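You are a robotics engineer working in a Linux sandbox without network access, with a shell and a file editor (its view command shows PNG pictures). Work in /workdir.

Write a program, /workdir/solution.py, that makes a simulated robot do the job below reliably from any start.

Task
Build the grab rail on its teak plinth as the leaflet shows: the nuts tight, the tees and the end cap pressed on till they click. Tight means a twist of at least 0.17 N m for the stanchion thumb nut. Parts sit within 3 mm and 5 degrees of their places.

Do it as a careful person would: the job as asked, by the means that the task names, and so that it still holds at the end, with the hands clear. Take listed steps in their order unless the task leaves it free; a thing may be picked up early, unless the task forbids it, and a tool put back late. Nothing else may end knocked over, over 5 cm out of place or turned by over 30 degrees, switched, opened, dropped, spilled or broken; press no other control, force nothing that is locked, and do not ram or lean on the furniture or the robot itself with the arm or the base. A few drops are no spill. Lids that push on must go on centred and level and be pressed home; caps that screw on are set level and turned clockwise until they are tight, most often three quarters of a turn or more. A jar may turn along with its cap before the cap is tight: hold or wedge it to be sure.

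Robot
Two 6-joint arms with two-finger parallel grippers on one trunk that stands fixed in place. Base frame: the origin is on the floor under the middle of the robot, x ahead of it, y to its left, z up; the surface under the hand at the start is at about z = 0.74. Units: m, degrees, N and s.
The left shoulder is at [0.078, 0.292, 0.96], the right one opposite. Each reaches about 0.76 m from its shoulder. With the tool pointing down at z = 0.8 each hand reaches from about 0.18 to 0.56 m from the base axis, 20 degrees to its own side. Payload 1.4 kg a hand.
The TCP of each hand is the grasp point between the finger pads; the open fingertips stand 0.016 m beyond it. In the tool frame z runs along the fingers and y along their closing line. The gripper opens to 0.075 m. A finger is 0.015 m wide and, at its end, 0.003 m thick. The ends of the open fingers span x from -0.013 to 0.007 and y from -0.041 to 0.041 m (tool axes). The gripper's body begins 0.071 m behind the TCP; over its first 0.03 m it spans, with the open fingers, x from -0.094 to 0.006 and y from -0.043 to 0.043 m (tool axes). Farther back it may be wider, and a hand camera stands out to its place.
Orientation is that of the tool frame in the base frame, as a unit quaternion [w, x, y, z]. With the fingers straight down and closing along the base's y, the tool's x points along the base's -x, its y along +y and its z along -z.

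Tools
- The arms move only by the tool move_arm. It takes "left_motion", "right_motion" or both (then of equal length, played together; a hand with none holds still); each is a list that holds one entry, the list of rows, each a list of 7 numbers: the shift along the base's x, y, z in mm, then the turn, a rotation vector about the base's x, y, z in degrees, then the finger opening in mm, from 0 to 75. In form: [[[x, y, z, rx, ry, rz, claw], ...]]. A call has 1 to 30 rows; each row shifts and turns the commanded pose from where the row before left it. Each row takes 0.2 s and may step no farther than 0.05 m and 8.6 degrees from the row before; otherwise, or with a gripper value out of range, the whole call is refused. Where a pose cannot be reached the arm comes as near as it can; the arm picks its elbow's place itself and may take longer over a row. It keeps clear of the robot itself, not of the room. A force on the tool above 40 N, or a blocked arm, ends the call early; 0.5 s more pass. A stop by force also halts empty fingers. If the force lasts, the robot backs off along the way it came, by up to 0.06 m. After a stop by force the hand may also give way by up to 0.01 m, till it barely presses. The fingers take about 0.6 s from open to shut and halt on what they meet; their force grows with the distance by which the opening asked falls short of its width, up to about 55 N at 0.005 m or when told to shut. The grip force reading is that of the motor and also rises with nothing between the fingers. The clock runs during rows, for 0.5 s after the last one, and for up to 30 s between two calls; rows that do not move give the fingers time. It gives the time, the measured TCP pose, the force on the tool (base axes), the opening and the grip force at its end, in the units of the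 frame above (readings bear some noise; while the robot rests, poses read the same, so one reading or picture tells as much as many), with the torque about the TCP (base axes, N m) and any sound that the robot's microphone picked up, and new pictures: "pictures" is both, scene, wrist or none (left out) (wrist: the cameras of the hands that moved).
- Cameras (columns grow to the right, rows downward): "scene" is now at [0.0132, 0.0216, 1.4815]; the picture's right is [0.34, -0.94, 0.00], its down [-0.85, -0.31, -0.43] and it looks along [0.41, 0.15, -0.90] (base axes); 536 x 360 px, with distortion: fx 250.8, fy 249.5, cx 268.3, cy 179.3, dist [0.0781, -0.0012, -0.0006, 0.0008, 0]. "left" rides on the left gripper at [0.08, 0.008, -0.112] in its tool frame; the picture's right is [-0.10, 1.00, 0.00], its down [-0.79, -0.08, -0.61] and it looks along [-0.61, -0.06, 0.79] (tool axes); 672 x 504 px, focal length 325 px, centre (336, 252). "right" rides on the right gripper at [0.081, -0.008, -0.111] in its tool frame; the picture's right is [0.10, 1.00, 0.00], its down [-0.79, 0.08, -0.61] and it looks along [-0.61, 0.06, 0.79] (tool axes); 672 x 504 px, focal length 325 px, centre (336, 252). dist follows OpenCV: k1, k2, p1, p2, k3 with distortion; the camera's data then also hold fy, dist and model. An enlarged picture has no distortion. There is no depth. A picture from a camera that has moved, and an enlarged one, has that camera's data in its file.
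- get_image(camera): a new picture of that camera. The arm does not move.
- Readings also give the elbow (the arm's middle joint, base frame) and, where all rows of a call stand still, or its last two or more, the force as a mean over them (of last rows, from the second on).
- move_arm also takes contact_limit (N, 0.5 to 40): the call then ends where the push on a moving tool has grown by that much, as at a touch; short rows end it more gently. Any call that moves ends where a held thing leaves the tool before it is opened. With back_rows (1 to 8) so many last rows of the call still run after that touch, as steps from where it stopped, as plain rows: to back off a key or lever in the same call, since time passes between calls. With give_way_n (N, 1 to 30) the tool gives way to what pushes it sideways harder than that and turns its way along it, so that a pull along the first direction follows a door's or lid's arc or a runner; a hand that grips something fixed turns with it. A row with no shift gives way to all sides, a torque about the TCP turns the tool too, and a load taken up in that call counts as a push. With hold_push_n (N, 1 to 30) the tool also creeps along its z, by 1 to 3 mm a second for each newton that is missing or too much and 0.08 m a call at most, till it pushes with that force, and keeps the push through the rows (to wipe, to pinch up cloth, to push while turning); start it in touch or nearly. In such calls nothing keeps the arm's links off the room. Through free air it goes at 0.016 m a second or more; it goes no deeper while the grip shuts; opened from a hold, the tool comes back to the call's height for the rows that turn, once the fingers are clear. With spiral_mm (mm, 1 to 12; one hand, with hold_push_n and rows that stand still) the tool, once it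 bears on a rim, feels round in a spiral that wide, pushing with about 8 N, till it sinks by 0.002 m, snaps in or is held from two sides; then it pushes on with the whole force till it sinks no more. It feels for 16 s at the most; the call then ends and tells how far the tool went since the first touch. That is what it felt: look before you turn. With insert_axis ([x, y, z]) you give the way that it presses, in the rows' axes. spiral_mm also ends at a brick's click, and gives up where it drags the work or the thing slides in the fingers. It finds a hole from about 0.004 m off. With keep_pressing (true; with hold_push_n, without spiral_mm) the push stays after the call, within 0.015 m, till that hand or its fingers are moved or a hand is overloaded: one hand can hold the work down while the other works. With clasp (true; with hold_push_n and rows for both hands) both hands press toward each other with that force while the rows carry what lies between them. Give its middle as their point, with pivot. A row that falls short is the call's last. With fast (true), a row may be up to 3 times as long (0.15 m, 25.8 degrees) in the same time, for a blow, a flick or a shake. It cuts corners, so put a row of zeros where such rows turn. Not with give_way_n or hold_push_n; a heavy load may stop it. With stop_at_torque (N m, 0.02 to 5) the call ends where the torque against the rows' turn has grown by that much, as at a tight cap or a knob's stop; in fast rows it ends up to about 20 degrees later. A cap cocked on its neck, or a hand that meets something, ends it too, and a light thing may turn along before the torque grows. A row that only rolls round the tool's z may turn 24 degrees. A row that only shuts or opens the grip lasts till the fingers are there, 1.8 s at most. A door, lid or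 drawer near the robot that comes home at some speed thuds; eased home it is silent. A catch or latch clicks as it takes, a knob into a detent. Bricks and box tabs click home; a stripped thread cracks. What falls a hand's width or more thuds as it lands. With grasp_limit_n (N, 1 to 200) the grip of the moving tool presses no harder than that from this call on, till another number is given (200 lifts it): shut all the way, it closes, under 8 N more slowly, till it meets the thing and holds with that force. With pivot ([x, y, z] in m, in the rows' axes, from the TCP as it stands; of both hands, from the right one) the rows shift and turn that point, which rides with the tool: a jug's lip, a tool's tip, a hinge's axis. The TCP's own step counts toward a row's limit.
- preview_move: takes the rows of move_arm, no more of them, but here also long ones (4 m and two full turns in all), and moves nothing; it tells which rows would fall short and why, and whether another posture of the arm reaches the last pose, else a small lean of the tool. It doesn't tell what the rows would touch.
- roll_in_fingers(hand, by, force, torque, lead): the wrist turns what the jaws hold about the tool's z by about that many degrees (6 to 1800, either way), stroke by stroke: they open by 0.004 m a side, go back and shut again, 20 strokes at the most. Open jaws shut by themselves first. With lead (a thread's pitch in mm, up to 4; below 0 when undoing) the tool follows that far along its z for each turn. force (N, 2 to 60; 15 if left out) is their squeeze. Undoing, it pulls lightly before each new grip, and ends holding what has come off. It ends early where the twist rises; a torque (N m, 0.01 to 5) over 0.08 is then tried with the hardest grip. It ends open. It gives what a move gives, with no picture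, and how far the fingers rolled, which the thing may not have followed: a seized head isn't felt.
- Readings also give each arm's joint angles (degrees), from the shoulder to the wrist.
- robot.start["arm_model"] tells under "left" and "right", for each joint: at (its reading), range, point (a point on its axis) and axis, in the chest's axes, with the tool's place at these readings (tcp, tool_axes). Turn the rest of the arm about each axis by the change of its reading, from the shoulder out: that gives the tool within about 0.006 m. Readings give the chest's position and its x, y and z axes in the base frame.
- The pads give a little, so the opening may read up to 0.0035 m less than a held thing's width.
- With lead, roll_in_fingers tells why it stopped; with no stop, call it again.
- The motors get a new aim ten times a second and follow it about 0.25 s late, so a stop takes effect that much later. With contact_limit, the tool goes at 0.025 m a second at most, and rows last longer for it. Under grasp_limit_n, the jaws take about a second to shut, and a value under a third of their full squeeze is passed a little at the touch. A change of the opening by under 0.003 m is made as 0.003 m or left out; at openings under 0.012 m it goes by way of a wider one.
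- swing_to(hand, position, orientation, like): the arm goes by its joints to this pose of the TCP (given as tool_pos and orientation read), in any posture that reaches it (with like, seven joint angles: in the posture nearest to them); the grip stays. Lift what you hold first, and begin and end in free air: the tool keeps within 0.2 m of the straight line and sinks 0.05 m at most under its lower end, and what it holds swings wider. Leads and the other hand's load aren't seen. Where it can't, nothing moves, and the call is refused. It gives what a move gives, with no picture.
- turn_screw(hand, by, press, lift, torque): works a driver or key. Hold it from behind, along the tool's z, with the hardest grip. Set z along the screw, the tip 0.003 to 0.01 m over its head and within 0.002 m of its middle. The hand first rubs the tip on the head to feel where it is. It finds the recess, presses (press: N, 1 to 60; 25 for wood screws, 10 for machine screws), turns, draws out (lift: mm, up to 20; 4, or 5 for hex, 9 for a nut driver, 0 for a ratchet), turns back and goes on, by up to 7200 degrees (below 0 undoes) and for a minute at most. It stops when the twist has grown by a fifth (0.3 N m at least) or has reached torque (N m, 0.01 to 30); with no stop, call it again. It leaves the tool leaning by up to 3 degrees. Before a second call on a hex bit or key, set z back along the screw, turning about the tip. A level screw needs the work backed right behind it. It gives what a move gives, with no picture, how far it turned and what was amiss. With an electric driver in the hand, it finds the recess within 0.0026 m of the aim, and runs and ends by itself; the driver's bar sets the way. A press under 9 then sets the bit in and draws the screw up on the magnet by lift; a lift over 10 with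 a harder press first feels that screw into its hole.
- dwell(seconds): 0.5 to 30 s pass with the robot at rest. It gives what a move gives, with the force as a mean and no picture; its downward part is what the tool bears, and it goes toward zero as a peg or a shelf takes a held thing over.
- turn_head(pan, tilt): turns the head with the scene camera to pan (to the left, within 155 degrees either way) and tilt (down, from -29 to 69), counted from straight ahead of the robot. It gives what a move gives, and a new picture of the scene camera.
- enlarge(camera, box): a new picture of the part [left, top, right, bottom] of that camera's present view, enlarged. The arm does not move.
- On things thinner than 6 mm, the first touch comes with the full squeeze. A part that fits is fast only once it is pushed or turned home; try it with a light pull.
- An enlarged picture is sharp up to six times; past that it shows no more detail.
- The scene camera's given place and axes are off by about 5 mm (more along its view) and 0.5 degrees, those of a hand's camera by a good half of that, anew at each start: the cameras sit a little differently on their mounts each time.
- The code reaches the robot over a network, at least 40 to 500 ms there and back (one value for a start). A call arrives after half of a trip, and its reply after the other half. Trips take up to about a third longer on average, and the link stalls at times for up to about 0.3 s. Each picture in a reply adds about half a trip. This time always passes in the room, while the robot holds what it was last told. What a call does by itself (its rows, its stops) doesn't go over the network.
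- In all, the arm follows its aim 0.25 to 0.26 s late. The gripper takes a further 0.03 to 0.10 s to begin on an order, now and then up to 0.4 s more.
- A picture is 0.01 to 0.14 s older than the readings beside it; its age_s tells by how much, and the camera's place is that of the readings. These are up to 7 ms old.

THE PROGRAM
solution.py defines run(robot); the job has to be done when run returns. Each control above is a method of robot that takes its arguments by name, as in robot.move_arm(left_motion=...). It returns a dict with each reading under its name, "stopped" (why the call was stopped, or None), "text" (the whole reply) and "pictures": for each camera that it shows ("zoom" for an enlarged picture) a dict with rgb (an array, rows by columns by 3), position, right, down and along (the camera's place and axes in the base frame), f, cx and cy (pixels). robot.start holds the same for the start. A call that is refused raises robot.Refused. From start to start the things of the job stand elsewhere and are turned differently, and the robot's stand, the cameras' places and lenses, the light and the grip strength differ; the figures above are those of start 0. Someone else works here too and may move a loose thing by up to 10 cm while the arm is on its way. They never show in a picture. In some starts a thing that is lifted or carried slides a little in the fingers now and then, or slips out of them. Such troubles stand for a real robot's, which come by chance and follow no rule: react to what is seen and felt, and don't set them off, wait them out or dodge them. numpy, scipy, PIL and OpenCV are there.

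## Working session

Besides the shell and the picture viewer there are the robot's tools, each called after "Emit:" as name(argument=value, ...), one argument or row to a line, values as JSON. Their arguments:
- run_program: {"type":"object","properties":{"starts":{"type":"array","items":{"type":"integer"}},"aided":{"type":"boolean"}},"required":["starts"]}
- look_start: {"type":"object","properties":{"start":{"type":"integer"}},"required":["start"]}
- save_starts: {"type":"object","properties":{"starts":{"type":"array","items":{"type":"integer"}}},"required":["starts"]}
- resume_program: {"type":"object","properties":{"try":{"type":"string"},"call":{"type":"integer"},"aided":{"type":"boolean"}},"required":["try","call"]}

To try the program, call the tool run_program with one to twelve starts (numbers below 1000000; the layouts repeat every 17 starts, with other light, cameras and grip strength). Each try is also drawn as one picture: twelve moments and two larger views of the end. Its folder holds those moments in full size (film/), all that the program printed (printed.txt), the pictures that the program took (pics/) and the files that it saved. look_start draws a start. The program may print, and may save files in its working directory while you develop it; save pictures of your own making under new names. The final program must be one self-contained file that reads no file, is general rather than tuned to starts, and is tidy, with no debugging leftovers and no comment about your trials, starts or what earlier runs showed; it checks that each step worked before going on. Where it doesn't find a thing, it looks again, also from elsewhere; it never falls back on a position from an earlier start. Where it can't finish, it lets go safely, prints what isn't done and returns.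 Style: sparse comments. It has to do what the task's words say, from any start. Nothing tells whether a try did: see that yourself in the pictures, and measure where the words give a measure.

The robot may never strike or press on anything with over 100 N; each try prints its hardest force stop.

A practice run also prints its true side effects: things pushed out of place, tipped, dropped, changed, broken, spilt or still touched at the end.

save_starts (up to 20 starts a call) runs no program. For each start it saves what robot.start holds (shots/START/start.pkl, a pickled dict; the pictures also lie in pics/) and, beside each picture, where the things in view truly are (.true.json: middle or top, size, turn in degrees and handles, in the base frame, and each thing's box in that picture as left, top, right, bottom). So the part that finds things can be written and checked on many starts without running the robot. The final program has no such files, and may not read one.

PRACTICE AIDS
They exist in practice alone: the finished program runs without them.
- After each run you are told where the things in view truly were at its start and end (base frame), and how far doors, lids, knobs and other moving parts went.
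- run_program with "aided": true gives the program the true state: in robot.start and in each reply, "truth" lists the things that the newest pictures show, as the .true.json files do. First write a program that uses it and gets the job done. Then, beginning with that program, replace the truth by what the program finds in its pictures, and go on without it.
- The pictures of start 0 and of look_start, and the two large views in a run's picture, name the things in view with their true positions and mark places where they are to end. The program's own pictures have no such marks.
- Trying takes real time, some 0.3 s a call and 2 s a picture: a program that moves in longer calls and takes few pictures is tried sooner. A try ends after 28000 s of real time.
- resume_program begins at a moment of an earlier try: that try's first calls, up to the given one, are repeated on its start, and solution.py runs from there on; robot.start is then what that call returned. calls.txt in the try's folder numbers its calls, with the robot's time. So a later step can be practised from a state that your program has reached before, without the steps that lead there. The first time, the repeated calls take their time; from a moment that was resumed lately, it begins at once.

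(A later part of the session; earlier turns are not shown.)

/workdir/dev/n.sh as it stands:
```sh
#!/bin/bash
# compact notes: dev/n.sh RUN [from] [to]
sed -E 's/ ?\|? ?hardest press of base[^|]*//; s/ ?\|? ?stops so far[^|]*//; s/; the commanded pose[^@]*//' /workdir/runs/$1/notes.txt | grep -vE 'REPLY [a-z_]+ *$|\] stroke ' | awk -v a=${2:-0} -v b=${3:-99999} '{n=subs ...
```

```bash
cd /workdir && cat src/f_sight.py
```

```text
# ---------------------------------------------------------------- seeing with the hands

def spread(shift_mm, height_mm, tilt_deg, turn_deg):
    return np.array([shift_mm * MM, shift_mm * MM, height_mm * MM, tilt_deg * DEG, tilt_deg * DEG, turn_deg * DEG])


def level_frame(T, shape):
    """A frame in a thing's middle with the base's axes."""
    return pose(apply(T, shape.middle))


def turned(T, shape, degrees):
    middle = level_frame(T, shape)
    return middle @ turn(EZ, degrees) @ inv(middle) @ T


def resting(kind, T):
    """The way of lying that is nearest to a pose, and the period of its turn."""
    return max(kind.rests, key=lambda rest: rest[0][2, :3] @ T[2, :3])


def laid(shape, rest, place, angles):
    """Poses of a thing that lies in a way with its middle over a place, turned by these angles."""
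    return [pose(place) @ turn(EZ, angle) @ shift(*-apply(rest, shape.middle)[:2]) @ rest for angle in angles]


def lowest(shape, T):
    return apply(T, shape.points)[:, 2].min()


def settled(kind, T):
    """The pose into which a thing falls that is set down a little tipped."""
    rest = resting(kind, T)[0]
    R = rot(np.cross(T[:3, :3] @ rest[2, :3], EZ)) @ T[:3, :3]
    corner = min(kind.shape.points, key=lambda point: T[2, :3] @ point)
    return pose(apply(T, corner) - R @ corner, R) if T[2, :3] @ rest[2, :3] < 0.9999 else T


def ringed(view, T):
    """Whether the top of a nut that seems to stand upright shows the ring of its collar."""
    rings = np.array([circle(radius, 14) for radius in np.arange(5.4, 10.3, 0.4)])
    grey = np.log(view.sample(view.project(apply(inv(view.pose) @ T, rings))).mean(-1) + 20)
    note('   ringed', '%.3f' % np.median(np.abs(np.diff(grey, 2, axis=0)).max(0)))
    return np.median(np.abs(np.diff(grey, 2, axis=0)).max(0)) > 0.17


def fullest(fits):
    """The fit with the most edge points found and the fewest missed; the first where they are about equal."""
    return max(fits, key=lambda fit: fit.count * (1.5 - 0.5 / max(fit.share, 0.1)) + (fit is fits[0]))


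class Calibrator:
    """A Kalman filter over both arms' calibration and the plinth's place, fed with views of the plinth."""

    def __init__(self, arms):
        self.arms, self.views = arms, {arm: 0 for arm in arms}
        self.place = np.zeros(3)
        self.covariance = np.diag(np.r_[CALIBRATION_SPREAD, CALIBRATION_SPREAD, 0, 0, 0] ** 2)

    def forget_place(self, T, shift_mm, turn_deg):
        self.place = np.r_[T[:2, 3], heading(T[:3, 0]) * DEG]
        self.covariance[-3:], self.covariance[:, -3:] = 0, 0
        self.loosen(shift_mm, turn_deg)

    def loosen(self, shift_mm, turn_deg):
        self.covariance[-3:, -3:] += np.diag(np.array([shift_mm * MM, shift_mm * MM, turn_deg * DEG]) ** 2)

    def update(self, arm, fit, fingers=False):
        """Takes in a view of the plinth, or of the hand's own fingers; gives their most likely pose in that camera."""
        size = len(CALIBRATION)
        own = np.r_[np.arange(size) + size * self.arms.index(arm), -3, -2, -1]
        prior = np.r_[self.arms[0].calibration, self.arms[1].calibration, self.place]

        def error(x):
            seen = inv(arm.camera_mount(x[:size])) if fingers else inv(arm.camera(x[:size])) @ pose((*x[-3:-1], TABLE), rot(EZ * x[-1]))
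            E = inv(fit.seen) @ seen
            return np.r_[E[:3, 3], rotvec(E[:3, :3])]

        state = prior
        for _ in range(3 if self.views[arm] < 3 else 1):
            e = error(state[own])
            H = np.zeros((6, len(prior)))
            H[:, own] = np.array([(error(state[own] + d) - e) / 1e-5 for d in np.eye(len(own)) * 1e-5]).T
            joints = H[:, own[:6]]
            noise = fit.covariance + joints @ joints.T * (0.08 * DEG) ** 2 + np.diag(spread(0.4, 0.4, 0.12, 0.08) ** 2)
            surprise = -e - H @ (prior - state)
            if self.views[arm] >= 3 and surprise @ np.linalg.solve(H @ self.covariance @ H.T + noise, surprise) > 30:
                self.loosen(50, 20)
                noise = 4 * noise
            total = H @ self.covariance @ H.T + noise
            gain = np.linalg.solve(total, H @ self.covariance).T
            state = prior + gain @ surprise
        self.covariance = self.covariance - gain @ H @ self.covariance
        self.arms[0].calibration, self.arms[1].calibration, self.place = state[:size], state[size:-3], state[-3:]
        self.views[arm] += not fingers
        return fit.seen @ twist(-fit.covariance @ np.linalg.solve(total, surprise))

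    def plinth(self):
        return pose((*self.place[:2], TABLE), rot(EZ * self.place[2]))


class Sight:
    """Measures things in the hand cameras' pictures."""

    def __init__(self, body, world):
        self.body, self.world, self.calibrator = body, world, Calibrator(body.arms)

    def blockers(self, skip, closely=False):
        """What may hide a thing; closely, fingers hide no more than they surely do."""
        self.world.settle()
        found = [(thing.shape, thing.pose, (-0.5 if thing.name in ('plinth', 'rest') or thing.seat is not None else 1.5) * MM)
                 for thing in self.world.things if thing not in skip]
        for arm in self.body.arms:
            found += [(shape, arm.tool() @ T, (0.5 if closely and shape is not PALM else 2) * MM)
                      for shape, T in hand_parts(arm, arm.width + 4 * closely)[:3]]
        return found + [(ROBOT_PLATE, FLAT, 5 * MM)]

    def fingers(self, arm, view):
        """Learns how the camera sits on the hand."""
        parts = [(shape, shift(y=side * arm.width / 2 * MM)) for shape, side in zip(FINGER_LOOKS, SIDES)]
        fit = fullest([Fit(view, arm.tool(), parts, spread(7, 7, 1.2, 1.2), reaches) for reaches in ((2.5, 1.5, 1), (8, 5, 2.5, 1.5, 1))])
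        if fit.share > 0.5:
            self.calibrator.update(arm, fit, fingers=True)
            view.pose = arm.camera()
        note('   fingers', fit.share, arm.calibration[15:21] / UNITS)

    def plinth(self, arm, view, reach=25 * MM, learn=True):
        """Measures the plinth with all that is mounted on it, searching within reach if it is not where it was.

        Unless it is to learn from it, it only places the view by the plinth."""
        plinth, mounted = self.world.plinth, self.world.mounted()
        blockers, frame = self.blockers([plinth, *mounted]), self.calibrator.plinth()
        parts = [(PLINTH, FLAT)] + [(thing.shape, thing.seat) for thing in mounted]
        rough = self.calibrator.views.get(arm, 0) < 3
        spreads = spread(15, 10, 3, 4) if rough else spread(6, 2.5, 0.6, 2)
        fit = None if rough else Fit(view, frame, parts, spreads, (5, 3, 1.5, 1), blockers)
        if rough or fit.share < 0.62:
            frame = slide(view, assembled(parts), [frame @ turn(EZ, a) for a in np.arange(-5, 6, 2.5)], reach, blockers)[0][1]
            other = Fit(view, frame, parts, spreads, (25, 16, 10, 6, 4, 2.5, 1.5, 1) if rough else (8, 4, 2.5, 1.5, 1), blockers)
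            fit = other if rough or other.share > fit.share else fit
        if fit.share < (0.42 if fit.count > 120 else 0.5) or fit.count < 30:
            return False
        if not learn:
            view.pose = plinth.pose @ inv(fit.seen)
            return True
        seen = self.calibrator.update(arm, fit)
        view.pose = arm.camera()
        plinth.pose = view.pose @ seen
        self.world.settle()
        return True

    def locate(self, view, thing, shapes, poses, reach, spreads):
        """Searches for a thing in its looks within reach of these poses; gives the share of its outline that shows, and its pose."""
        blockers, fits = self.blockers([thing]), []
        for shape in shapes:
            for _, T in slide(view, shape, poses, reach, blockers)[:2] + [(0, poses[0])]:
                frame = level_frame(T, shape)
                fit = Fit(view, frame, [(shape, inv(frame) @ T)], spreads, (3, 2, 1.2, 0.8, 0.5), blockers)
                fits.append((fit.share * (fit.count > 12), fit.pose @ inv(frame) @ T))
        return max(fits, key=lambda item: item[0])

    def loose(self, view, thing, reach, anyhow=False):
        """Measures a thing that lies about where it is thought to; anyhow, it may have been turned or tipped."""
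        shape, now, floor = thing.shape, resting(thing.kind, thing.pose), self.world.floor(thing.middle)
        shapes = dict(nut=(NUT, PALE_NUT), tee=(TEE, THIN_TEE), tube=TUBE_LOOKS).get(thing.name, [shape])
        step, found = min(10, 2.5 * MM / shape.radius / DEG), []
        for rest, period in [now] + [way for way in self.world.ways(thing.kind) if anyhow and way is not now]:
            if found:
                poses = laid(shape, rest, (*thing.middle[:2], floor), np.arange(0, period + 1e-6, step))
            else:
                count = int(min(5 if not anyhow else 180 if shape.radius < SMALL else 20, period / 2) / step)
                poses = [turned(thing.pose, shape, step * k) for k in sorted(range(-count, count + 1), key=abs)]
            share, T = self.locate(view, thing, shapes, poses, reach, spread(4, 1.5, 0.4, 6 if period else 1e-3))
            doubt = 0.04 * len(found[:1]) + 0.3 * (shape is NUT and T[2, 2] > 0.9 and self.world.upset and ringed(view, T))
            found.append((share - doubt, T))
        note('   ways', thing.name, [round(share, 2) for share, _ in found])
        share, T = max(found, key=lambda item: item[0])
        if share < max(0.38, 0 if anyhow else thing.share - 0.35):
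            return False
        # What looks smaller than it is would seem to lie under the top.
        ray = apply(T, shape.middle) - view.pose[:3, 3]
        T = shift(*ray / ray[2] * max(0, floor - 1.3 * MM - lowest(shape, T))) @ T
        # The tube's ends hardly show from so near.
        thing.pose, thing.share = T @ shift(y=(inv(T) @ thing.pose)[1, 3] * (thing.name == 'tube')), share
        return True

    def seated(self, view, thing, offsets=((0, 0, 0),)):
        """Measures a mounted thing, trying these offsets (mm) from its seat; gives its pose on the plinth, or None."""
        shape, blockers, plinth = thing.shape, self.blockers([thing]), self.world.plinth.pose
        fits = []
        for offset in offsets:
            T = plinth @ shift(*np.multiply(offset, MM)) @ thing.seat
            frame = level_frame(T, shape)
            fit = Fit(view, frame, [(shape, inv(frame) @ T)], spread(0.8, 2, 1, 1e-3 if thing.name == 'nut' else 3), (2.5, 1.5, 0.8, 0.4), blockers)
            fits.append((fit.share, fit.count, inv(plinth) @ fit.pose @ inv(frame) @ T))
        share, count, T = max(fits, key=lambda item: item[0])
        return T if share > 0.5 and count > 8 else None

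    def held(self, arm, view):
        """Measures how a thing sits in the fingers, where it may have slid or turned. The tube only shows that from the side."""
        thing, tool = arm.load, arm.tool()
        if thing.name == 'tube':
            return True
        frame, blockers = tool @ shift(z=6 * MM), self.blockers([thing], thing.name in ('tee', 'cap'))
        part = [(thing.shape, inv(frame) @ tool @ thing.grip)]
        small = thing.shape.radius < 30 * MM
        spreads = np.array([3 * MM, 1.5 * MM, 1.5 * MM, 0.7 * DEG, (1 if small else 2.5) * DEG, (0.5 if small else 2) * DEG])
        fit = Fit(view, frame, part, spreads, (3, 1.5, 0.8, 0.4), blockers)
        # A post may hide it.
        if len(fit.points) < 25:
            return True
        if (kept := fit.share) < thing.share - 0.06:
            slips = [shift(x * MM, 0, z * MM) @ turn(EY, tip) for x, z, tip in itertools.product((-5, 0, 5), (0, 5, 10), (0, -9, 9))]
            for slip in slips[::3] if small else slips:
                other = Fit(view, frame @ slip, part, spreads * (1, 1, 2, 1, 2, 2), (6, 4, 2.5, 1.5, 0.8, 0.4), blockers)
                fit = other if other.share > max(fit.share + 0.03, kept + 0.1) and other.count > 0.9 * fit.count else fit
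                if fit.share > thing.share:
                    break
        if fit.share < 0.45 or fit.count < 8:
            return False
        thing.grip, thing.share = inv(tool) @ fit.pose @ part[0][1], fit.share
        self.world.settle()
        return True

    def watched(self, arm, view):
        """Measures the tip of the tube in one hand against the left tee, in an enlarged picture of the other.

        From above it tells how far to the side the tip is; from the side, how high and how far on."""
        tube, tee = arm.load, max(self.world.all('tee'), key=lambda tee: tee.pose[1, 3])
        fit = Fit(view, tee.pose, [(TEE, FLAT)], spread(0.7, 0.7, 0.3, 1.5), (3, 1.5, 0.8, 0.4), self.blockers([tee]))
        if fit.share > 0.5:
            view.pose = shift(*gap(fit.pose, tee.pose)[:3]) @ view.pose
        frame, blockers = pose(apply(tube.pose, (0, -240 * MM, 0)), self.world.plinth.pose[:3, :3]), self.blockers([tube])
        seat, eye = inv(frame) @ tube.pose, apply(inv(frame), view.pose[:3, 3])

        def best(shape, starts, spreads):
            return fullest([Fit(view, start, [(shape, seat)], np.maximum(spreads, 0.01) * UNITS, (3, 1.5, 0.8, 0.4), blockers) for start in starts])

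        if abs(eye[0]) < 0.5 * eye[2]:
            fit = best(TUBE, [frame @ shift(x * MM) for x in (0, -3, 3, -6, 6, -9, 9)], (3, 0, 1, 0, 0, 0.4))
        else:
            fit = best(TUBE, [frame], (0, 0, 3, 2, 0, 0))
            if fit.share < 0.62:
                tips = [shift(y=130 * MM) @ turn(EX, tip) @ shift(y=-130 * MM) for tip in np.arange(-12, 12.1, 1.5)]
                fit = best(TUBE, [frame @ tip for tip in tips], (0, 0, 3, 2, 0, 0))
            tip = best(TUBE_TIP, [fit.pose @ seat @ shift(y=y * MM) @ inv(seat) for y in sorted(range(-24, 25, 4), key=abs)], (0, 3, 1, 0, 0, 0))
            fit = best(TUBE, [tip.pose if tip.share > 0.4 else fit.pose], (0, 2, 2, 1, 0, 0))
        if fit.share < 0.42 or fit.count < 15:
            return False
        tube.grip = inv(arm.tool()) @ fit.pose @ seat
        self.world.settle()
        return True

    def in_tees(self, view, tube):
        """Measures where the head of the tube lies that is in the tees."""
        share, T = self.locate(view, tube, [TUBE_HEAD], [turned(tube.pose, TUBE_HEAD, yaw) for yaw in (0, -3, 3)], 22 * MM, spread(4, 2.5, 0.4, 1))
        if share > 0.4:
            tube.pose, tube.seat = T, inv(self.world.plinth.pose) @ T
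        return share > 0.4

    def grip_offset(self, view):
        """How far (mm) the leather's middle lies from that between the tees; None if its two ends do not show."""
        rail, along = inv(view.pose) @ self.world.plinth.pose @ shift(z=RAIL_HEIGHT * MM), np.arange(-92, 92.1, 0.25)
        toward = inv(rail)[:3, 3] * (1, 0, 1)
        lines = np.array([rot(EY * a * DEG) @ toward * 16 / norm(toward) + np.outer(along, EY) for a in range(-20, 21, 5)])
        red, green, _ = view.sample(view.project(apply(rail, lines * MM))).mean(0).T + 8
        warmth = np.log(red / green)
        leather, steel = np.median(warmth[np.abs(along) < 70]), np.median(warmth[np.abs(along) > 83])
        bare = along[(warmth < (leather + steel) / 2) & (np.abs(along) > 66)]
        ends = np.array([bare[bare < 0].max(initial=-99), bare[bare > 0].min(initial=99)])
        note('grip ends', ends, '%.2f %.2f' % (leather, steel))
        return ends.mean() if leather > steel + 0.1 and abs(ends[1] - ends[0] - 152) < 4 else None
```

```bash
cd /workdir && cat src/e_world.py && W=220 dev/n.sh 076_start214 470 512 | head -90
```

```text
# ---------------------------------------------------------------- the things and the room

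class Kind:
    """A sort of thing: the ways it can lie, and where fingers may pinch it.

    rests: (pose on a level top, period of its turn there), the handiest last; tumbles: the same, as after a fall.
    pinches: (point, axis, width, place between the fingers); the fingers close along that axis or, on a round thing, across it."""

    def __init__(self, name, shape, rests, pinches=(), round_=False, tumbles=(), squeeze=200, bias=0.15, weight=0.0):
        self.name, self.shape, self.usual, self.rests, self.pinches = name, shape, rests, [*tumbles, *rests], pinches
        self.round, self.squeeze, self.bias, self.weight = round_, squeeze, bias, weight


def lying(height, axis, degrees):
    return shift(z=height * MM) @ turn(axis, degrees)


FLAT = np.eye(4)
KINDS = {kind.name: kind for kind in [
    Kind('plinth', PLINTH, [(FLAT, 180)]),
    Kind('rest', REST, [(FLAT, 180)]),
    Kind('leaflet', LEAFLET, [(FLAT, 180)]),
    Kind('pad', PAD, [(FLAT, 180)], [((x, 0, 4), EY, 42, (0, 13)) for x in (0, -14, 14, -28, 28)]),
    Kind('stanchion', STANCHION, [(FLAT, 180)], [((0, 0, 48), EZ, 22, (-2, 2))], True, [(lying(19.3, EX, 97.5), 360)]),
    Kind('nut', NUT, [(FLAT, 0)], [((0, 0, h), EZ, 24.6, (0, z)) for h, z in ((9, 8.5), (9, 11.5), (11, 13))], True,
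         [(lying(14, EY, 180), 0), (lying(12.45, EY, 90), 360)], bias=1.5),
    Kind('tee', TEE, [(lying(15, EY, 90), 360), (lying(35, EY, 0), 180)], [((0, 0, 0), EY, 40, (-3, 3)), ((0, 0, -10), EZ, 50, (-3, 3))], False,
         [(lying(20, EX, 90), 360)]),
    Kind('cap', CAP, [(FLAT, 0)], [((0, 0, 9), EZ, 29, (-1, 10))], True, [(lying(25.3, EY, 180), 0), (lying(14.5, EY, 90), 360)], 40),
    Kind('grip', GRIP, [(lying(16, EY, 0), 180)], [((0, y, 0), EY, 32, (-2, 5)) for y in (-25, -12, -36, 0, 12, 25, 36)], True, squeeze=20),
    Kind('tube', TUBE, [(lying(12.5, EX, 0.7), 360)], [((0, y, 0), EY, 22, (-2, 7)) for y in (-112, -100, -124, -88, -136, -76, -64)], True,
         bias=0.5, weight=3.7),
]}


class Thing:
    """A thing on the table, in a hand (grip: its pose in the tool frame) or on the plinth (seat: its pose there)."""

    def __init__(self, name, T):
        self.name, self.kind, self.shape = name, KINDS[name], KINDS[name].shape
        self.pose, self.origin, self.grip, self.seat, self.share = T, T, None, None, 0.0

    @property
    def middle(self):
        return apply(self.pose, self.shape.middle)


class Grasp:
    """A tool pose in a thing's frame; drawn back by over, the fingertips are clear of the thing."""

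    def __init__(self, tool, width, cost, over=0.0):
        self.tool, self.width, self.cost, self.over = tool, width, cost, over
        self.opening = min(75, width + 15)


def pointing(closing, pitch=0.0):
    """Tool orientation with the fingers closing along a level line; pitch leans the hand toward its camera's side."""
    return turn(EZ, heading(closing) - 90) @ turn(EY, 180 - pitch)


def grasps(kind, T):
    """The ways to pinch a thing that lies at T. The fingers close level, or rolled a little about a lying round thing."""
    floor, top = np.sort(apply(T, kind.shape.points)[:, 2])[[0, -1]]
    found = []
    for rank, (point, axis, width, (x, z)) in enumerate(kind.pinches):
        axis = T[:3, :3] @ axis
        if kind.round and abs(axis[2]) > 0.95:
            lines = [(rot(EZ * a * DEG) @ EY, 0) for a in range(0, 360, 10)]
        elif abs(axis[2]) > 0.3:
            lines = []
        elif kind.round:
            lines = [(side * np.cross(axis, EZ), roll) for side in SIDES for roll in range(-30, 31, 10)]
        else:
            lines = [(side * axis, 0) for side in SIDES]
        for (line, roll), pitch in itertools.product(lines, (*range(-40, 41, 5), 44, 47, 50, 52, 54, 55.5)):
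            tool = shift(*apply(T, np.multiply(point, MM))) @ turn(axis, roll) @ pointing(line, pitch) @ shift(-x * MM, 0, -z * MM)
            tool[2, 3] += max(0, floor + 1.0 * MM - apply(tool, FINGERTIPS)[:, 2].min())
            over = (top + 7 * MM - apply(tool, FINGERTIPS)[:, 2].min()) / -tool[2, 2]
            # With its camera behind it, a hand can push the tube farther.
            ahead = kind.name == 'tube' and tool[:3, 0] @ axis < 0
            found.append(Grasp(inv(T) @ tool, width, (pitch / 25) ** 2 + (roll / 15) ** 2 + kind.bias * rank + 8 * ahead, over))
    return found


def hand_parts(arm, claw):
    """The shapes of a hand and their poses in its tool frame."""
    return ([(shape, shift(y=side * claw / 2 * MM)) for shape, side in zip(FINGERS, SIDES)]
            + [(PALM, FLAT), (LENS, arm.mount)])


def link_points(points):
    """The middles of balls that cover an arm, whose forearm begins with a bracket that stands out from the elbow."""
    shoulder, elbow, knuckle = (points[..., k:k + 1, :] for k in (1, 2, 3))
    side = np.cross(elbow - shoulder, knuckle - elbow)
    side /= np.linalg.norm(side, axis=-1, keepdims=True)
    out = np.cross(knuckle - elbow, side)
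    bend = elbow + 0.057 * (knuckle - elbow) + 0.231 * out
    return np.concatenate([(shoulder + elbow) / 2, elbow, bend + 0.04 * out + np.array([[-25 * MM], [25 * MM]]) * side,
                           bend + (knuckle - bend) * np.linspace(0.2, 1, 5)[:, None], points[..., 4:6, :]], -2)


class World:
    def __init__(self, arms):
        self.arms, self.things, self.clutter, self.upset = arms, [], [], False
        self.corner = np.array([0.22, 0.34])
        # How far from where the head sees things the hands find them.
        self.skew = np.zeros(3)

    def all(self, name):
        return [thing for thing in self.things if thing.name == name]

    def one(self, name):
        if not self.all(name):
            raise Missing(f'no {name} is to be seen')
        return self.all(name)[0]

    @property
    def plinth(self):
        return self.one('plinth')

    def mounted(self):
        return [thing for thing in self.things if thing.seat is not None]

    def ways(self, kind):
        """The ways in which a thing may be lying."""
        return kind.rests if self.upset else kind.usual

    def floor(self, point):
        """The height of the plinth or the table under a point."""
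        x, y, _ = np.abs(apply(inv(self.plinth.pose), point))
        return TABLE + PLINTH_TOP * MM * (x < 72 * MM and y < 140 * MM)

    def settle(self):
        """Moves what is mounted with the plinth, and what is held with its hand."""
        for thing in self.mounted():
            thing.pose = self.plinth.pose @ thing.seat
        for arm in self.arms:
            if arm.load:
                arm.load.pose = arm.tool() @ arm.load.grip

    def obstacles(self, arm, skip=(), alone=False):
        """Shapes, poses and the room to leave round them."""
        self.settle()
        found = [(ROBOT_PLATE, FLAT, 6 * MM), (ROBOT_MAST, FLAT, 6 * MM), (STAIR, shift(*self.corner, TABLE), 12 * MM)]
        found += [(thing.shape, thing.pose, 10 * MM if thing.name == 'leaflet' else 0.0)
                  for thing in self.things if thing is not arm.load and thing not in skip]
        found += [(shape, shift(*self.skew), 3 * MM) for shape in self.clutter]
        for other in self.arms:
            if other is not arm and not alone:
                found += self.arm_shapes(other, other.q, other.claw)
        return found

    def arm_shapes(self, arm, q, claw):
        tool, points = arm.true_chain(q)
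        return ([(shape, tool @ T, 6 * MM) for shape, T in hand_parts(arm, claw)]
                + [(BALL, pose(point), 0.0) for point in link_points(points)])

    def clearance(self, arm, q, claw, obstacles, load=None, most=30 * MM):
        """For rows of joint angles, the least distance from the arm and its load (shape, grip) to anything; with no claw, fingers aside."""
        tool, points = arm.true_chain(np.atleast_2d(q))
        parts = (hand_parts(arm, 0)[2:] if claw is None else hand_parts(arm, claw)) + ([load] if load else [])
        skin = np.vstack([apply(T, shape.skin) for shape, T in parts])
        links = link_points(points)
        P = np.concatenate([skin @ tool[:, :3, :3].transpose(0, 2, 1) + tool[:, None, :3, 3], links], 1)
        radius = np.concatenate([np.full(len(shape.skin), 3 * MM if shape in (PALM, LENS) else 0) for shape, _ in parts]
                                + [np.full(links.shape[1], 48 * MM)])
        least = np.minimum(P[..., 2] - TABLE - radius, most)
        low, high = P.min(1), P.max(1)
        for shape, T, room in obstacles:
            corners = apply(T, box(*zip(shape.low / MM, shape.high / MM)))
            a, b = corners.min(0) - room - most, corners.max(0) + room + most
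            rows = np.flatnonzero(np.all((high > a - 48 * MM) & (low < b + 48 * MM), 1))
            row, column = np.nonzero(np.all((P[rows] + radius[:, None] > a) & (P[rows] - radius[:, None] < b), -1))
            if len(row):
                row = rows[row]
                near = apply(inv(T), P[row, column])
                distance = np.min([solid.distance(near) for solid in shape.solids], 0) - room - radius[column]
                least[row, column] = np.minimum(least[row, column], distance)
        # The robot keeps its hands off its own plate by the poses that it reads.
        read, skin = arm.chain(np.atleast_2d(q))[0], np.vstack([apply(arm.mount, LENS.points), PALM.skin[::3]])
        plate = ROBOT_PLATE.solids[0].distance(skin @ read[:, :3, :3].transpose(0, 2, 1) + read[:, None, :3, 3])
        return np.minimum(least.min(1), plate.min(1) - 4 * MM)

    def from_body(self, arm, q):
        """For rows of joint angles, the distance from the robot's plate; the least where the arm is too short."""
        return np.where(np.isnan(q[:, 2]), -np.inf, self.clearance(arm, np.nan_to_num(q), None, [(ROBOT_PLATE, FLAT, 6 * MM)]))

    def route(self, arm, goal, margin=14 * MM):
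        """Joint waypoints to the goal that keep clear of everything, as low as that allows."""
        start, obstacles = arm.middle(), self.obstacles(arm)
        load = (arm.load.shape, arm.load.grip) if arm.load else None
        claw = arm.width if arm.load else max(arm.claw, arm.width)
        ends = self.clearance(arm, [start, goal], claw, obstacles, load) - 1.5 * MM

        def raised(q, height):
            up = arm.solve(shift(z=height) @ arm.true_chain(q)[0])
            return np.clip(up if up[2] > min(EASY * DEG, q[2]) else q - np.eye(6)[1] * height / 0.6, arm.limits[0] + 4 * DEG, arm.limits[1] - 4 * DEG)

        def detours():
            yield []
            for height in np.array([25, 50, 75, 105, 140, 190]) * MM:
                level = max(arm.true_chain(q)[0][2, 3] for q in (start, goal))
                rise = [level + height - arm.true_chain(q)[0][2, 3] - 25 * MM for q in (start, goal)]
                yield [raised(q, h) for q, h in zip((start, goal), rise) if h > 5 * MM]
            random = np.random.default_rng(0)
            for trial in range(600):
                up = [raised(q, random.uniform(0, 0.1)) if trial % 3 else q + random.normal(size=6) * 6 * DEG for q in (start, goal)]
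                via = (up[0] + up[1]) / 2 + (np.array([0, -12, -5, 0, 0, 0]) + random.normal(size=6) * (8 + trial / 15)) * DEG
                vias = [via] if trial % 2 else [np.r_[via[:5], q[5]] for q in up]
                yield [q for q in (up[0], *vias, up[1]) if arm.room(q) > 2]

        for detour in detours():
            waypoints = [start, *detour, goal]
            if np.isnan(waypoints).any():
                continue
            path = np.vstack([start, arm.steps(waypoints, 14, 4)])
            run = np.r_[0, np.cumsum(np.linalg.norm(np.diff(arm.chain(path)[0][:, :3, 3], axis=0), axis=1))]
            need = np.minimum(margin, np.minimum(ends[0] + 0.2 * run, ends[1] + 0.2 * (run[-1] - run)))
            if all((self.clearance(arm, path[k::4], claw, obstacles, load) >= need[k::4]).all() for k in (2, 0, 1, 3) if len(path) > k):
                return waypoints[1:]
        if margin > 6 * MM:
            return self.route(arm, goal, 5 * MM)
        raise Failed(f'no clear way for the {arm.name} arm')
[476 1039s] TROUBLE set_tee Failed no clear way for the left arm @ set_tee>bring>fetch>approach>travel>route>route 
[478 1057s] REPLY move_arm the left forearm leant on something, up to 11 N @ 
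[479 1058s] REPLY swing_to the left forearm leant on something, up to 10 N @ 
[480 1059s] REPLY move_arm the left forearm leant on something, up to 9 N @ 
[481 1068s] REPLY move_arm the left forearm leant on something, up to 9 N @ 
[488 1069s] survey [('plinth', 395, 133, 766), ('leaflet', 791, 64, 872), ('tube', 544, 149, 763), ('grip', 603, 142, 769), ('rest', 575, 141, 756), ('tee', 528, -178, 755), ('tee', 615, 377, 765), ('cap', 601, -103, 753
[491 1084s] ADOPT tee False
[499 1102s] pick tee [ 0.6 -1.6  3.8] [-0.7  0.3  1.4] [-19.6  68.2  50.4  52.4  66.   98.5]
[500 1104s] pick again [1.  0.6 2.4] [0.6 0.3 0.8]
[508 1129s] REPLY move_arm stopped in row 29 (left hand): the force on the tool passed its limit at 40 N (the readings are from after the stop)@ 
[508 1129s] TROUBLE set_tee Stopped stopped in row 29 (left hand): the force on the tool passed its limit at 40 N (the readings are from after the stop)@ set_tee>bring>fetch>approach>travel>follow>play>stop 
```

```bash
cd /workdir && ls runs/076_start214 runs/076_start315 && W=220 dev/n.sh 076_start315 478 496 | head -60
```

```text
runs/076_start214:
all.txt
calls.txt
ck_1.pkl
ck_10.pkl
ck_11.pkl
ck_12.pkl
ck_13.pkl
ck_14.pkl
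ck_15.pkl
ck_2.pkl
ck_3.pkl
ck_4.pkl
ck_5.pkl
ck_6.pkl
ck_7.pkl
ck_8.pkl
ck_9.pkl
film
film.png
fits
lag.txt
moves.txt
notes.txt
pics
printed.txt
solution.py

runs/076_start315:
all.txt
calls.txt
ck_1.pkl
ck_10.pkl
ck_11.pkl
ck_12.pkl
ck_13.pkl
ck_14.pkl
ck_15.pkl
ck_2.pkl
ck_3.pkl
ck_4.pkl
ck_5.pkl
ck_6.pkl
ck_7.pkl
ck_8.pkl
ck_9.pkl
film
film.png
fits
lag.txt
moves.txt
notes.txt
pics
printed.txt
solution.py
[486 1100s] pick nut [0.1 0.5 1.7] [-2.5 -0.3  1.4] [ 4.7 74.1 41.3 68.6 75.  86.6]
[488 1102s] TROUBLE fasten Failed no clear way for the right arm @ fasten>set_nut>bring>travel>route>route 
```

```bash
cd /workdir && grep -n "leant" runs/07[0-6]*/all.txt | cut -c1-170 | head -30; echo; awk -F'[][ ]' '$2>=462 && $2<=512' runs/076_start214/all.txt | cut -c1-250 | head -90
```

```text
runs/076_start214/all.txt:1075:[478 1057s] REPLY move_arm the left forearm leant on something, up to 11 N @ 
runs/076_start214/all.txt:1076:[479 1058s] REPLY swing_to the left forearm leant on something, up to 10 N @ 
runs/076_start214/all.txt:1077:[480 1059s] REPLY move_arm the left forearm leant on something, up to 9 N @ 
runs/076_start214/all.txt:1078:[481 1068s] REPLY move_arm the left forearm leant on something, up to 9 N @ 

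[462 1006s]    fit tee share 0.80 n 176 [ 0.8 -0.5  0.2] [-0.2 -0.2 -0.8]
[462 1006s]    fit tee share 0.80 n 176 [ 0.8 -0.5  0.2] [-0.2 -0.2  3.3]
[462 1006s]    fit tee share 0.18 n 40 [ 0.9 -1.8  0.6] [-0.   0.   3.6]
[462 1006s]    fit share 0.39 n 83 [-0.  -1.2  1.4] [0.2 0.2 1. ]
[462 1006s]    fit share 0.39 n 84 [-0.5 -1.2  0.4] [ 0.1  0.1 -2.6]
[462 1006s]    fit share 0.14 n 29 [-0.6  0.6  0.2] [-0.  -0.   0.7]
[462 1006s]    fit tee share 0.11 n 62 [0.4 0.5 0.6] [ 0.1 -0.  -0.8]
[462 1006s]    fit tee share 0.12 n 45 [-0.5 -0.8 -0.1] [ 0.1 -0.1  0.5]
[462 1006s]    fit tee share 0.04 n 14 [-0.8  0.4 -0.4] [-0.  -0.  -2.2]
[462 1006s]    fit share 0.15 n 53 [-0.1 -1.1  0.2] [-0.1  0.   2.1]
[462 1006s]    fit share 0.16 n 55 [ 1.3 -1.9 -0.2] [ 0.  -0.   1.4]
[462 1006s]    fit share 0.08 n 29 [-1.3  1.   0. ] [-0.  -0.  -1.9]
[462 1006s]    fit tee share 0.14 n 53 [ 0.4  2.2 -0.3] [0.  0.  3.9]
[462 1006s]    fit tee share 0.14 n 52 [ 0.4  2.1 -0.4] [0.1 0.  1.4]
[462 1006s]    fit tee share 0.05 n 19 [-1.7  0.7 -0.5] [ 0. -0. -1.]
[462 1006s]    fit share 0.14 n 50 [ 0.7  2.4 -0.1] [0. 0. 2.]
[462 1006s]    fit share 0.18 n 65 [-0.3  0.9 -0.3] [ 0.  -0.1  4.8]
[462 1006s]    fit share 0.04 n 14 [-0.2  2.8  0.2] [-0.  -0.   0.1]
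[462 1006s]    ways tee [0.8, 0.12, 0.14]
[463 1010s]    travel left None [ 0.1  0.6 -0.6  0.4 -0.1  0. ] [  0.1  40.2  84.7  20.6 110.8  32.4]
[464 1010s]    fit tee share 0.84 n 181 [-1.6 -0.8  1.6] [-0.  -0.  -0.3]
[464 1010s]    fit tee share 0.84 n 181 [-1.6 -1.8  1.6] [-0.  -0.  -4.4]
[464 1010s]    fit tee share 0.84 n 181 [ 0.4 -3.8  1.6] [-0.  -0.1 -0.3]
[464 1010s]    fit share 0.51 n 105 [-3.  -2.6  1.3] [-0.1 -0.2 -2.5]
[464 1010s]    fit share 0.53 n 110 [-1.9 -1.1  1.8] [-0.1 -0.2  1.5]
[464 1010s]    fit share 0.37 n 76 [-0.4 -3.7  2.3] [ 0.1 -0.   2.2]
[464 1010s]    fit tee share 0.18 n 69 [-2.2 -2.1  2. ] [ 0.1  0.1 -1.6]
[464 1010s]    fit tee share 0.18 n 65 [-2.9 -1.6  1.8] [0.1 0.2 2. ]
[464 1010s]    fit tee share 0.11 n 41 [-0.9 -0.9  0.7] [-0.  -0.   0.3]
[464 1010s]    fit share 0.17 n 73 [ 0.7  0.6 -0.5] [0.  0.  2.6]
[464 1010s]    fit share 0.19 n 79 [ 0.4  0.5 -0.4] [-0.1  0.  -1.5]
[464 1010s]    fit share 0.12 n 43 [ 1.2  0.7 -0. ] [ 0.1  0.  -2.8]
[464 1010s]    fit tee share 0.19 n 74 [ 0.6  0.3 -0.9] [ 0.2 -0.   1.2]
[464 1010s]    fit tee share 0.15 n 57 [-0.1  0.6  0.1] [-0.  -0.  -0.2]
[464 1010s]    fit tee share 0.09 n 34 [-0.  -0.4 -0.5] [ 0.1 -0.   0.3]
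[464 1010s]    fit share 0.14 n 52 [ 1.1 -0.4 -1.5] [ 0.  -0.1 -4.2]
[464 1010s]    fit share 0.20 n 78 [-0.8 -0.7 -0.4] [0.1 0.  1.7]
[464 1010s]    fit share 0.07 n 26 [ 1.2 -0.3  0.1] [0.  0.  0.4]
[464 1010s]    ways tee [0.84, 0.15, 0.16]
[465 1015s]    run 1 [-0.5 -0.1  0.2] [ -9.   8.   3.  12. -32.  -2.]
[466 1015s]    fit tee share 0.90 n 243 [ 3.   2.  -1.1] [0.  0.3 0.3]
[466 1015s]    fit tee share 0.90 n 241 [ 3.9  2.  -1.1] [ 0.   0.3 -3.8]
[466 1015s]    fit tee share 0.90 n 241 [-1.   3.  -1.1] [0.  0.3 0.3]
[466 1015s]    fit share 0.59 n 153 [0.3 0.8 0.3] [0.3 0.2 2.7]
[466 1015s]    fit share 0.58 n 151 [ 0.4 -0.2  0.3] [ 0.3  0.2 -1.4]
[466 1015s]    fit share 0.57 n 150 [-1.4  1.9  0.2] [ 0.3  0.2 -1.4]
[466 1015s]    ways tee [0.9]
[467 1018s]    run 2 [-0.7 -0.1  0.7] [11. 12.  5. 17. 37.  7.]
[468 1020s] pick tee [-0.2  1.5  1.3] [-6.9 -0.5  2.2] [ -3.9  58.4  71.4  14.8 109.2  28.7]
[472 1032s]    travel left tee [-0.2  1.  -1.6  1.5  0.9 -0.3] [-23.6  69.7  52.8  48.9  47.6  95. ]
[473 1035s]    run 1 [-1.4  1.4 -2.9] [ 10. -31.  33.  45. -60.  24.]
[476 1039s] TROUBLE set_tee Failed no clear way for the left arm @ set_tee>bring>fetch>approach>travel>route>route 
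[478 1057s] REPLY move_arm the left forearm leant on something, up to 11 N @ 
[479 1058s] REPLY swing_to the left forearm leant on something, up to 10 N @ 
[480 1059s] REPLY move_arm the left forearm leant on something, up to 9 N @ 
[481 1068s] REPLY move_arm the left forearm leant on something, up to 9 N @ 
[481 1068s]    travel left None [ 0.2 -0.1 -0.3 -0.3 -0.3 -0.2] [  0. -55. 138.   8.  90.   0.]
[488 1069s]    fit share 0.83 n 384 [-1.7 -1.5  2.8] [-0.  -0.   0.4]
[488 1069s]    fit share 0.82 n 383 [-1.7 -0.6  2.8] [-0.  -0.  -1.6]
[488 1069s]    fit share 0.82 n 382 [-0.7 -0.6  2.8] [-0.  -0.   2.4]
[488 1069s]    part plinth [0.8264297747644045]
[488 1069s]    fit leaflet share 0.63 n 56 [0.6 0.6 0.1] [-0.   0.   0.2]
[488 1069s]    fit leaflet share 0.63 n 56 [-0.2  0.  -0.5] [-0.   0.  -1.3]
[488 1069s]    fit leaflet share 0.63 n 56 [ 0.4  1.1 -0.2] [-0.   0.   1.7]
[488 1069s]    fit tube share 0.23 n 26 [ 0.5 -0.8  0.3] [ 0.  -0.  -0.6]
[488 1069s]    fit tube share 0.23 n 26 [ 0.7 -0.9  0.6] [ 0. -0. -0.]
[488 1069s]    fit tube share 0.27 n 30 [ 0.6 -0.2  0.1] [ 0.  -0.  -0.3]
[488 1069s]    fit tube share 0.28 n 40 [ 0.4 -1.6  1.4] [-0.  -0.  -0.2]
[488 1069s]    fit tube share 0.26 n 36 [-0.2 -2.   0.9] [-0.   0.   0.5]
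[488 1069s]    fit tube share 0.26 n 38 [-0.1 -1.8  1.2] [-0.  -0.  -1.1]
[488 1069s]    fit tube share 0.75 n 93 [-0.5 -0.5 -0.1] [0. 0. 1.]
[488 1069s]    fit tube share 0.76 n 94 [-0.4 -1.4 -0.2] [ 0.   0.  -0.5]
[488 1069s]    fit tube share 0.52 n 65 [-0.7 -0.3  0. ] [0.  0.  0.7]
[488 1069s]    fit tube share 0.63 n 72 [ 0.1  0.7 -0.9] [-0.   0.   1.9]
[488 1069s]    fit tube share 0.63 n 72 [ 0.8  0.6 -0.5] [-0.   0.   0.3]
[488 1069s]    fit tube share 0.40 n 45 [ 0.6 -2.1  0. ] [ 0.  -0.  -0.1]
[488 1069s]    part tube False [0.44, 0.35, 0.02, 0.0]
[488 1069s]    part head [np.float64(0.31728378383592626), np.float64(0.060903604003204694)]
[488 1069s]    fit grip share 0.86 n 70 [ 0.4 -0.6 -0.4] [-0.  -0.  -1.3]
[488 1069s]    fit grip share 0.86 n 70 [-0.3 -0.5 -0.7] [-0.  -0.   1.6]
[488 1069s]    fit grip share 0.86 n 70 [ 0.4 -0.6 -0.4] [-0.  -0.   2.4]
[488 1069s]    part grip False [0.48]
[488 1069s]    fit rest share 0.82 n 56 [-2.  -0.3  3.4] [ 0.  -0.  -0.4]
[488 1069s]    fit rest share 0.91 n 63 [-2.2 -1.3  3.3] [0.  0.  1.6]
[488 1069s]    fit rest share 0.81 n 56 [-0.1 -0.1  1.6] [-0.   0.  -1.6]
[488 1069s]    fit tee share 0.16 n 21 [ 0.1  0.  -0.3] [-0.  -0.   2.7]
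[488 1069s]    fit tee share 0.26 n 41 [ 0.6  2.3 -0.4] [-0.  -0.   3.2]
[488 1069s]    fit tee share 0.27 n 43 [-1.1  2.  -1.5] [-0.  -0.  -3.4]
[488 1069s]    fit tee share 0.46 n 51 [-1.1  2.2 -0.8] [0.  0.  4.3]
[488 1069s]    fit tee share 0.30 n 33 [-2.1  0.  -1.2] [ 0.  -0.   0.4]
```

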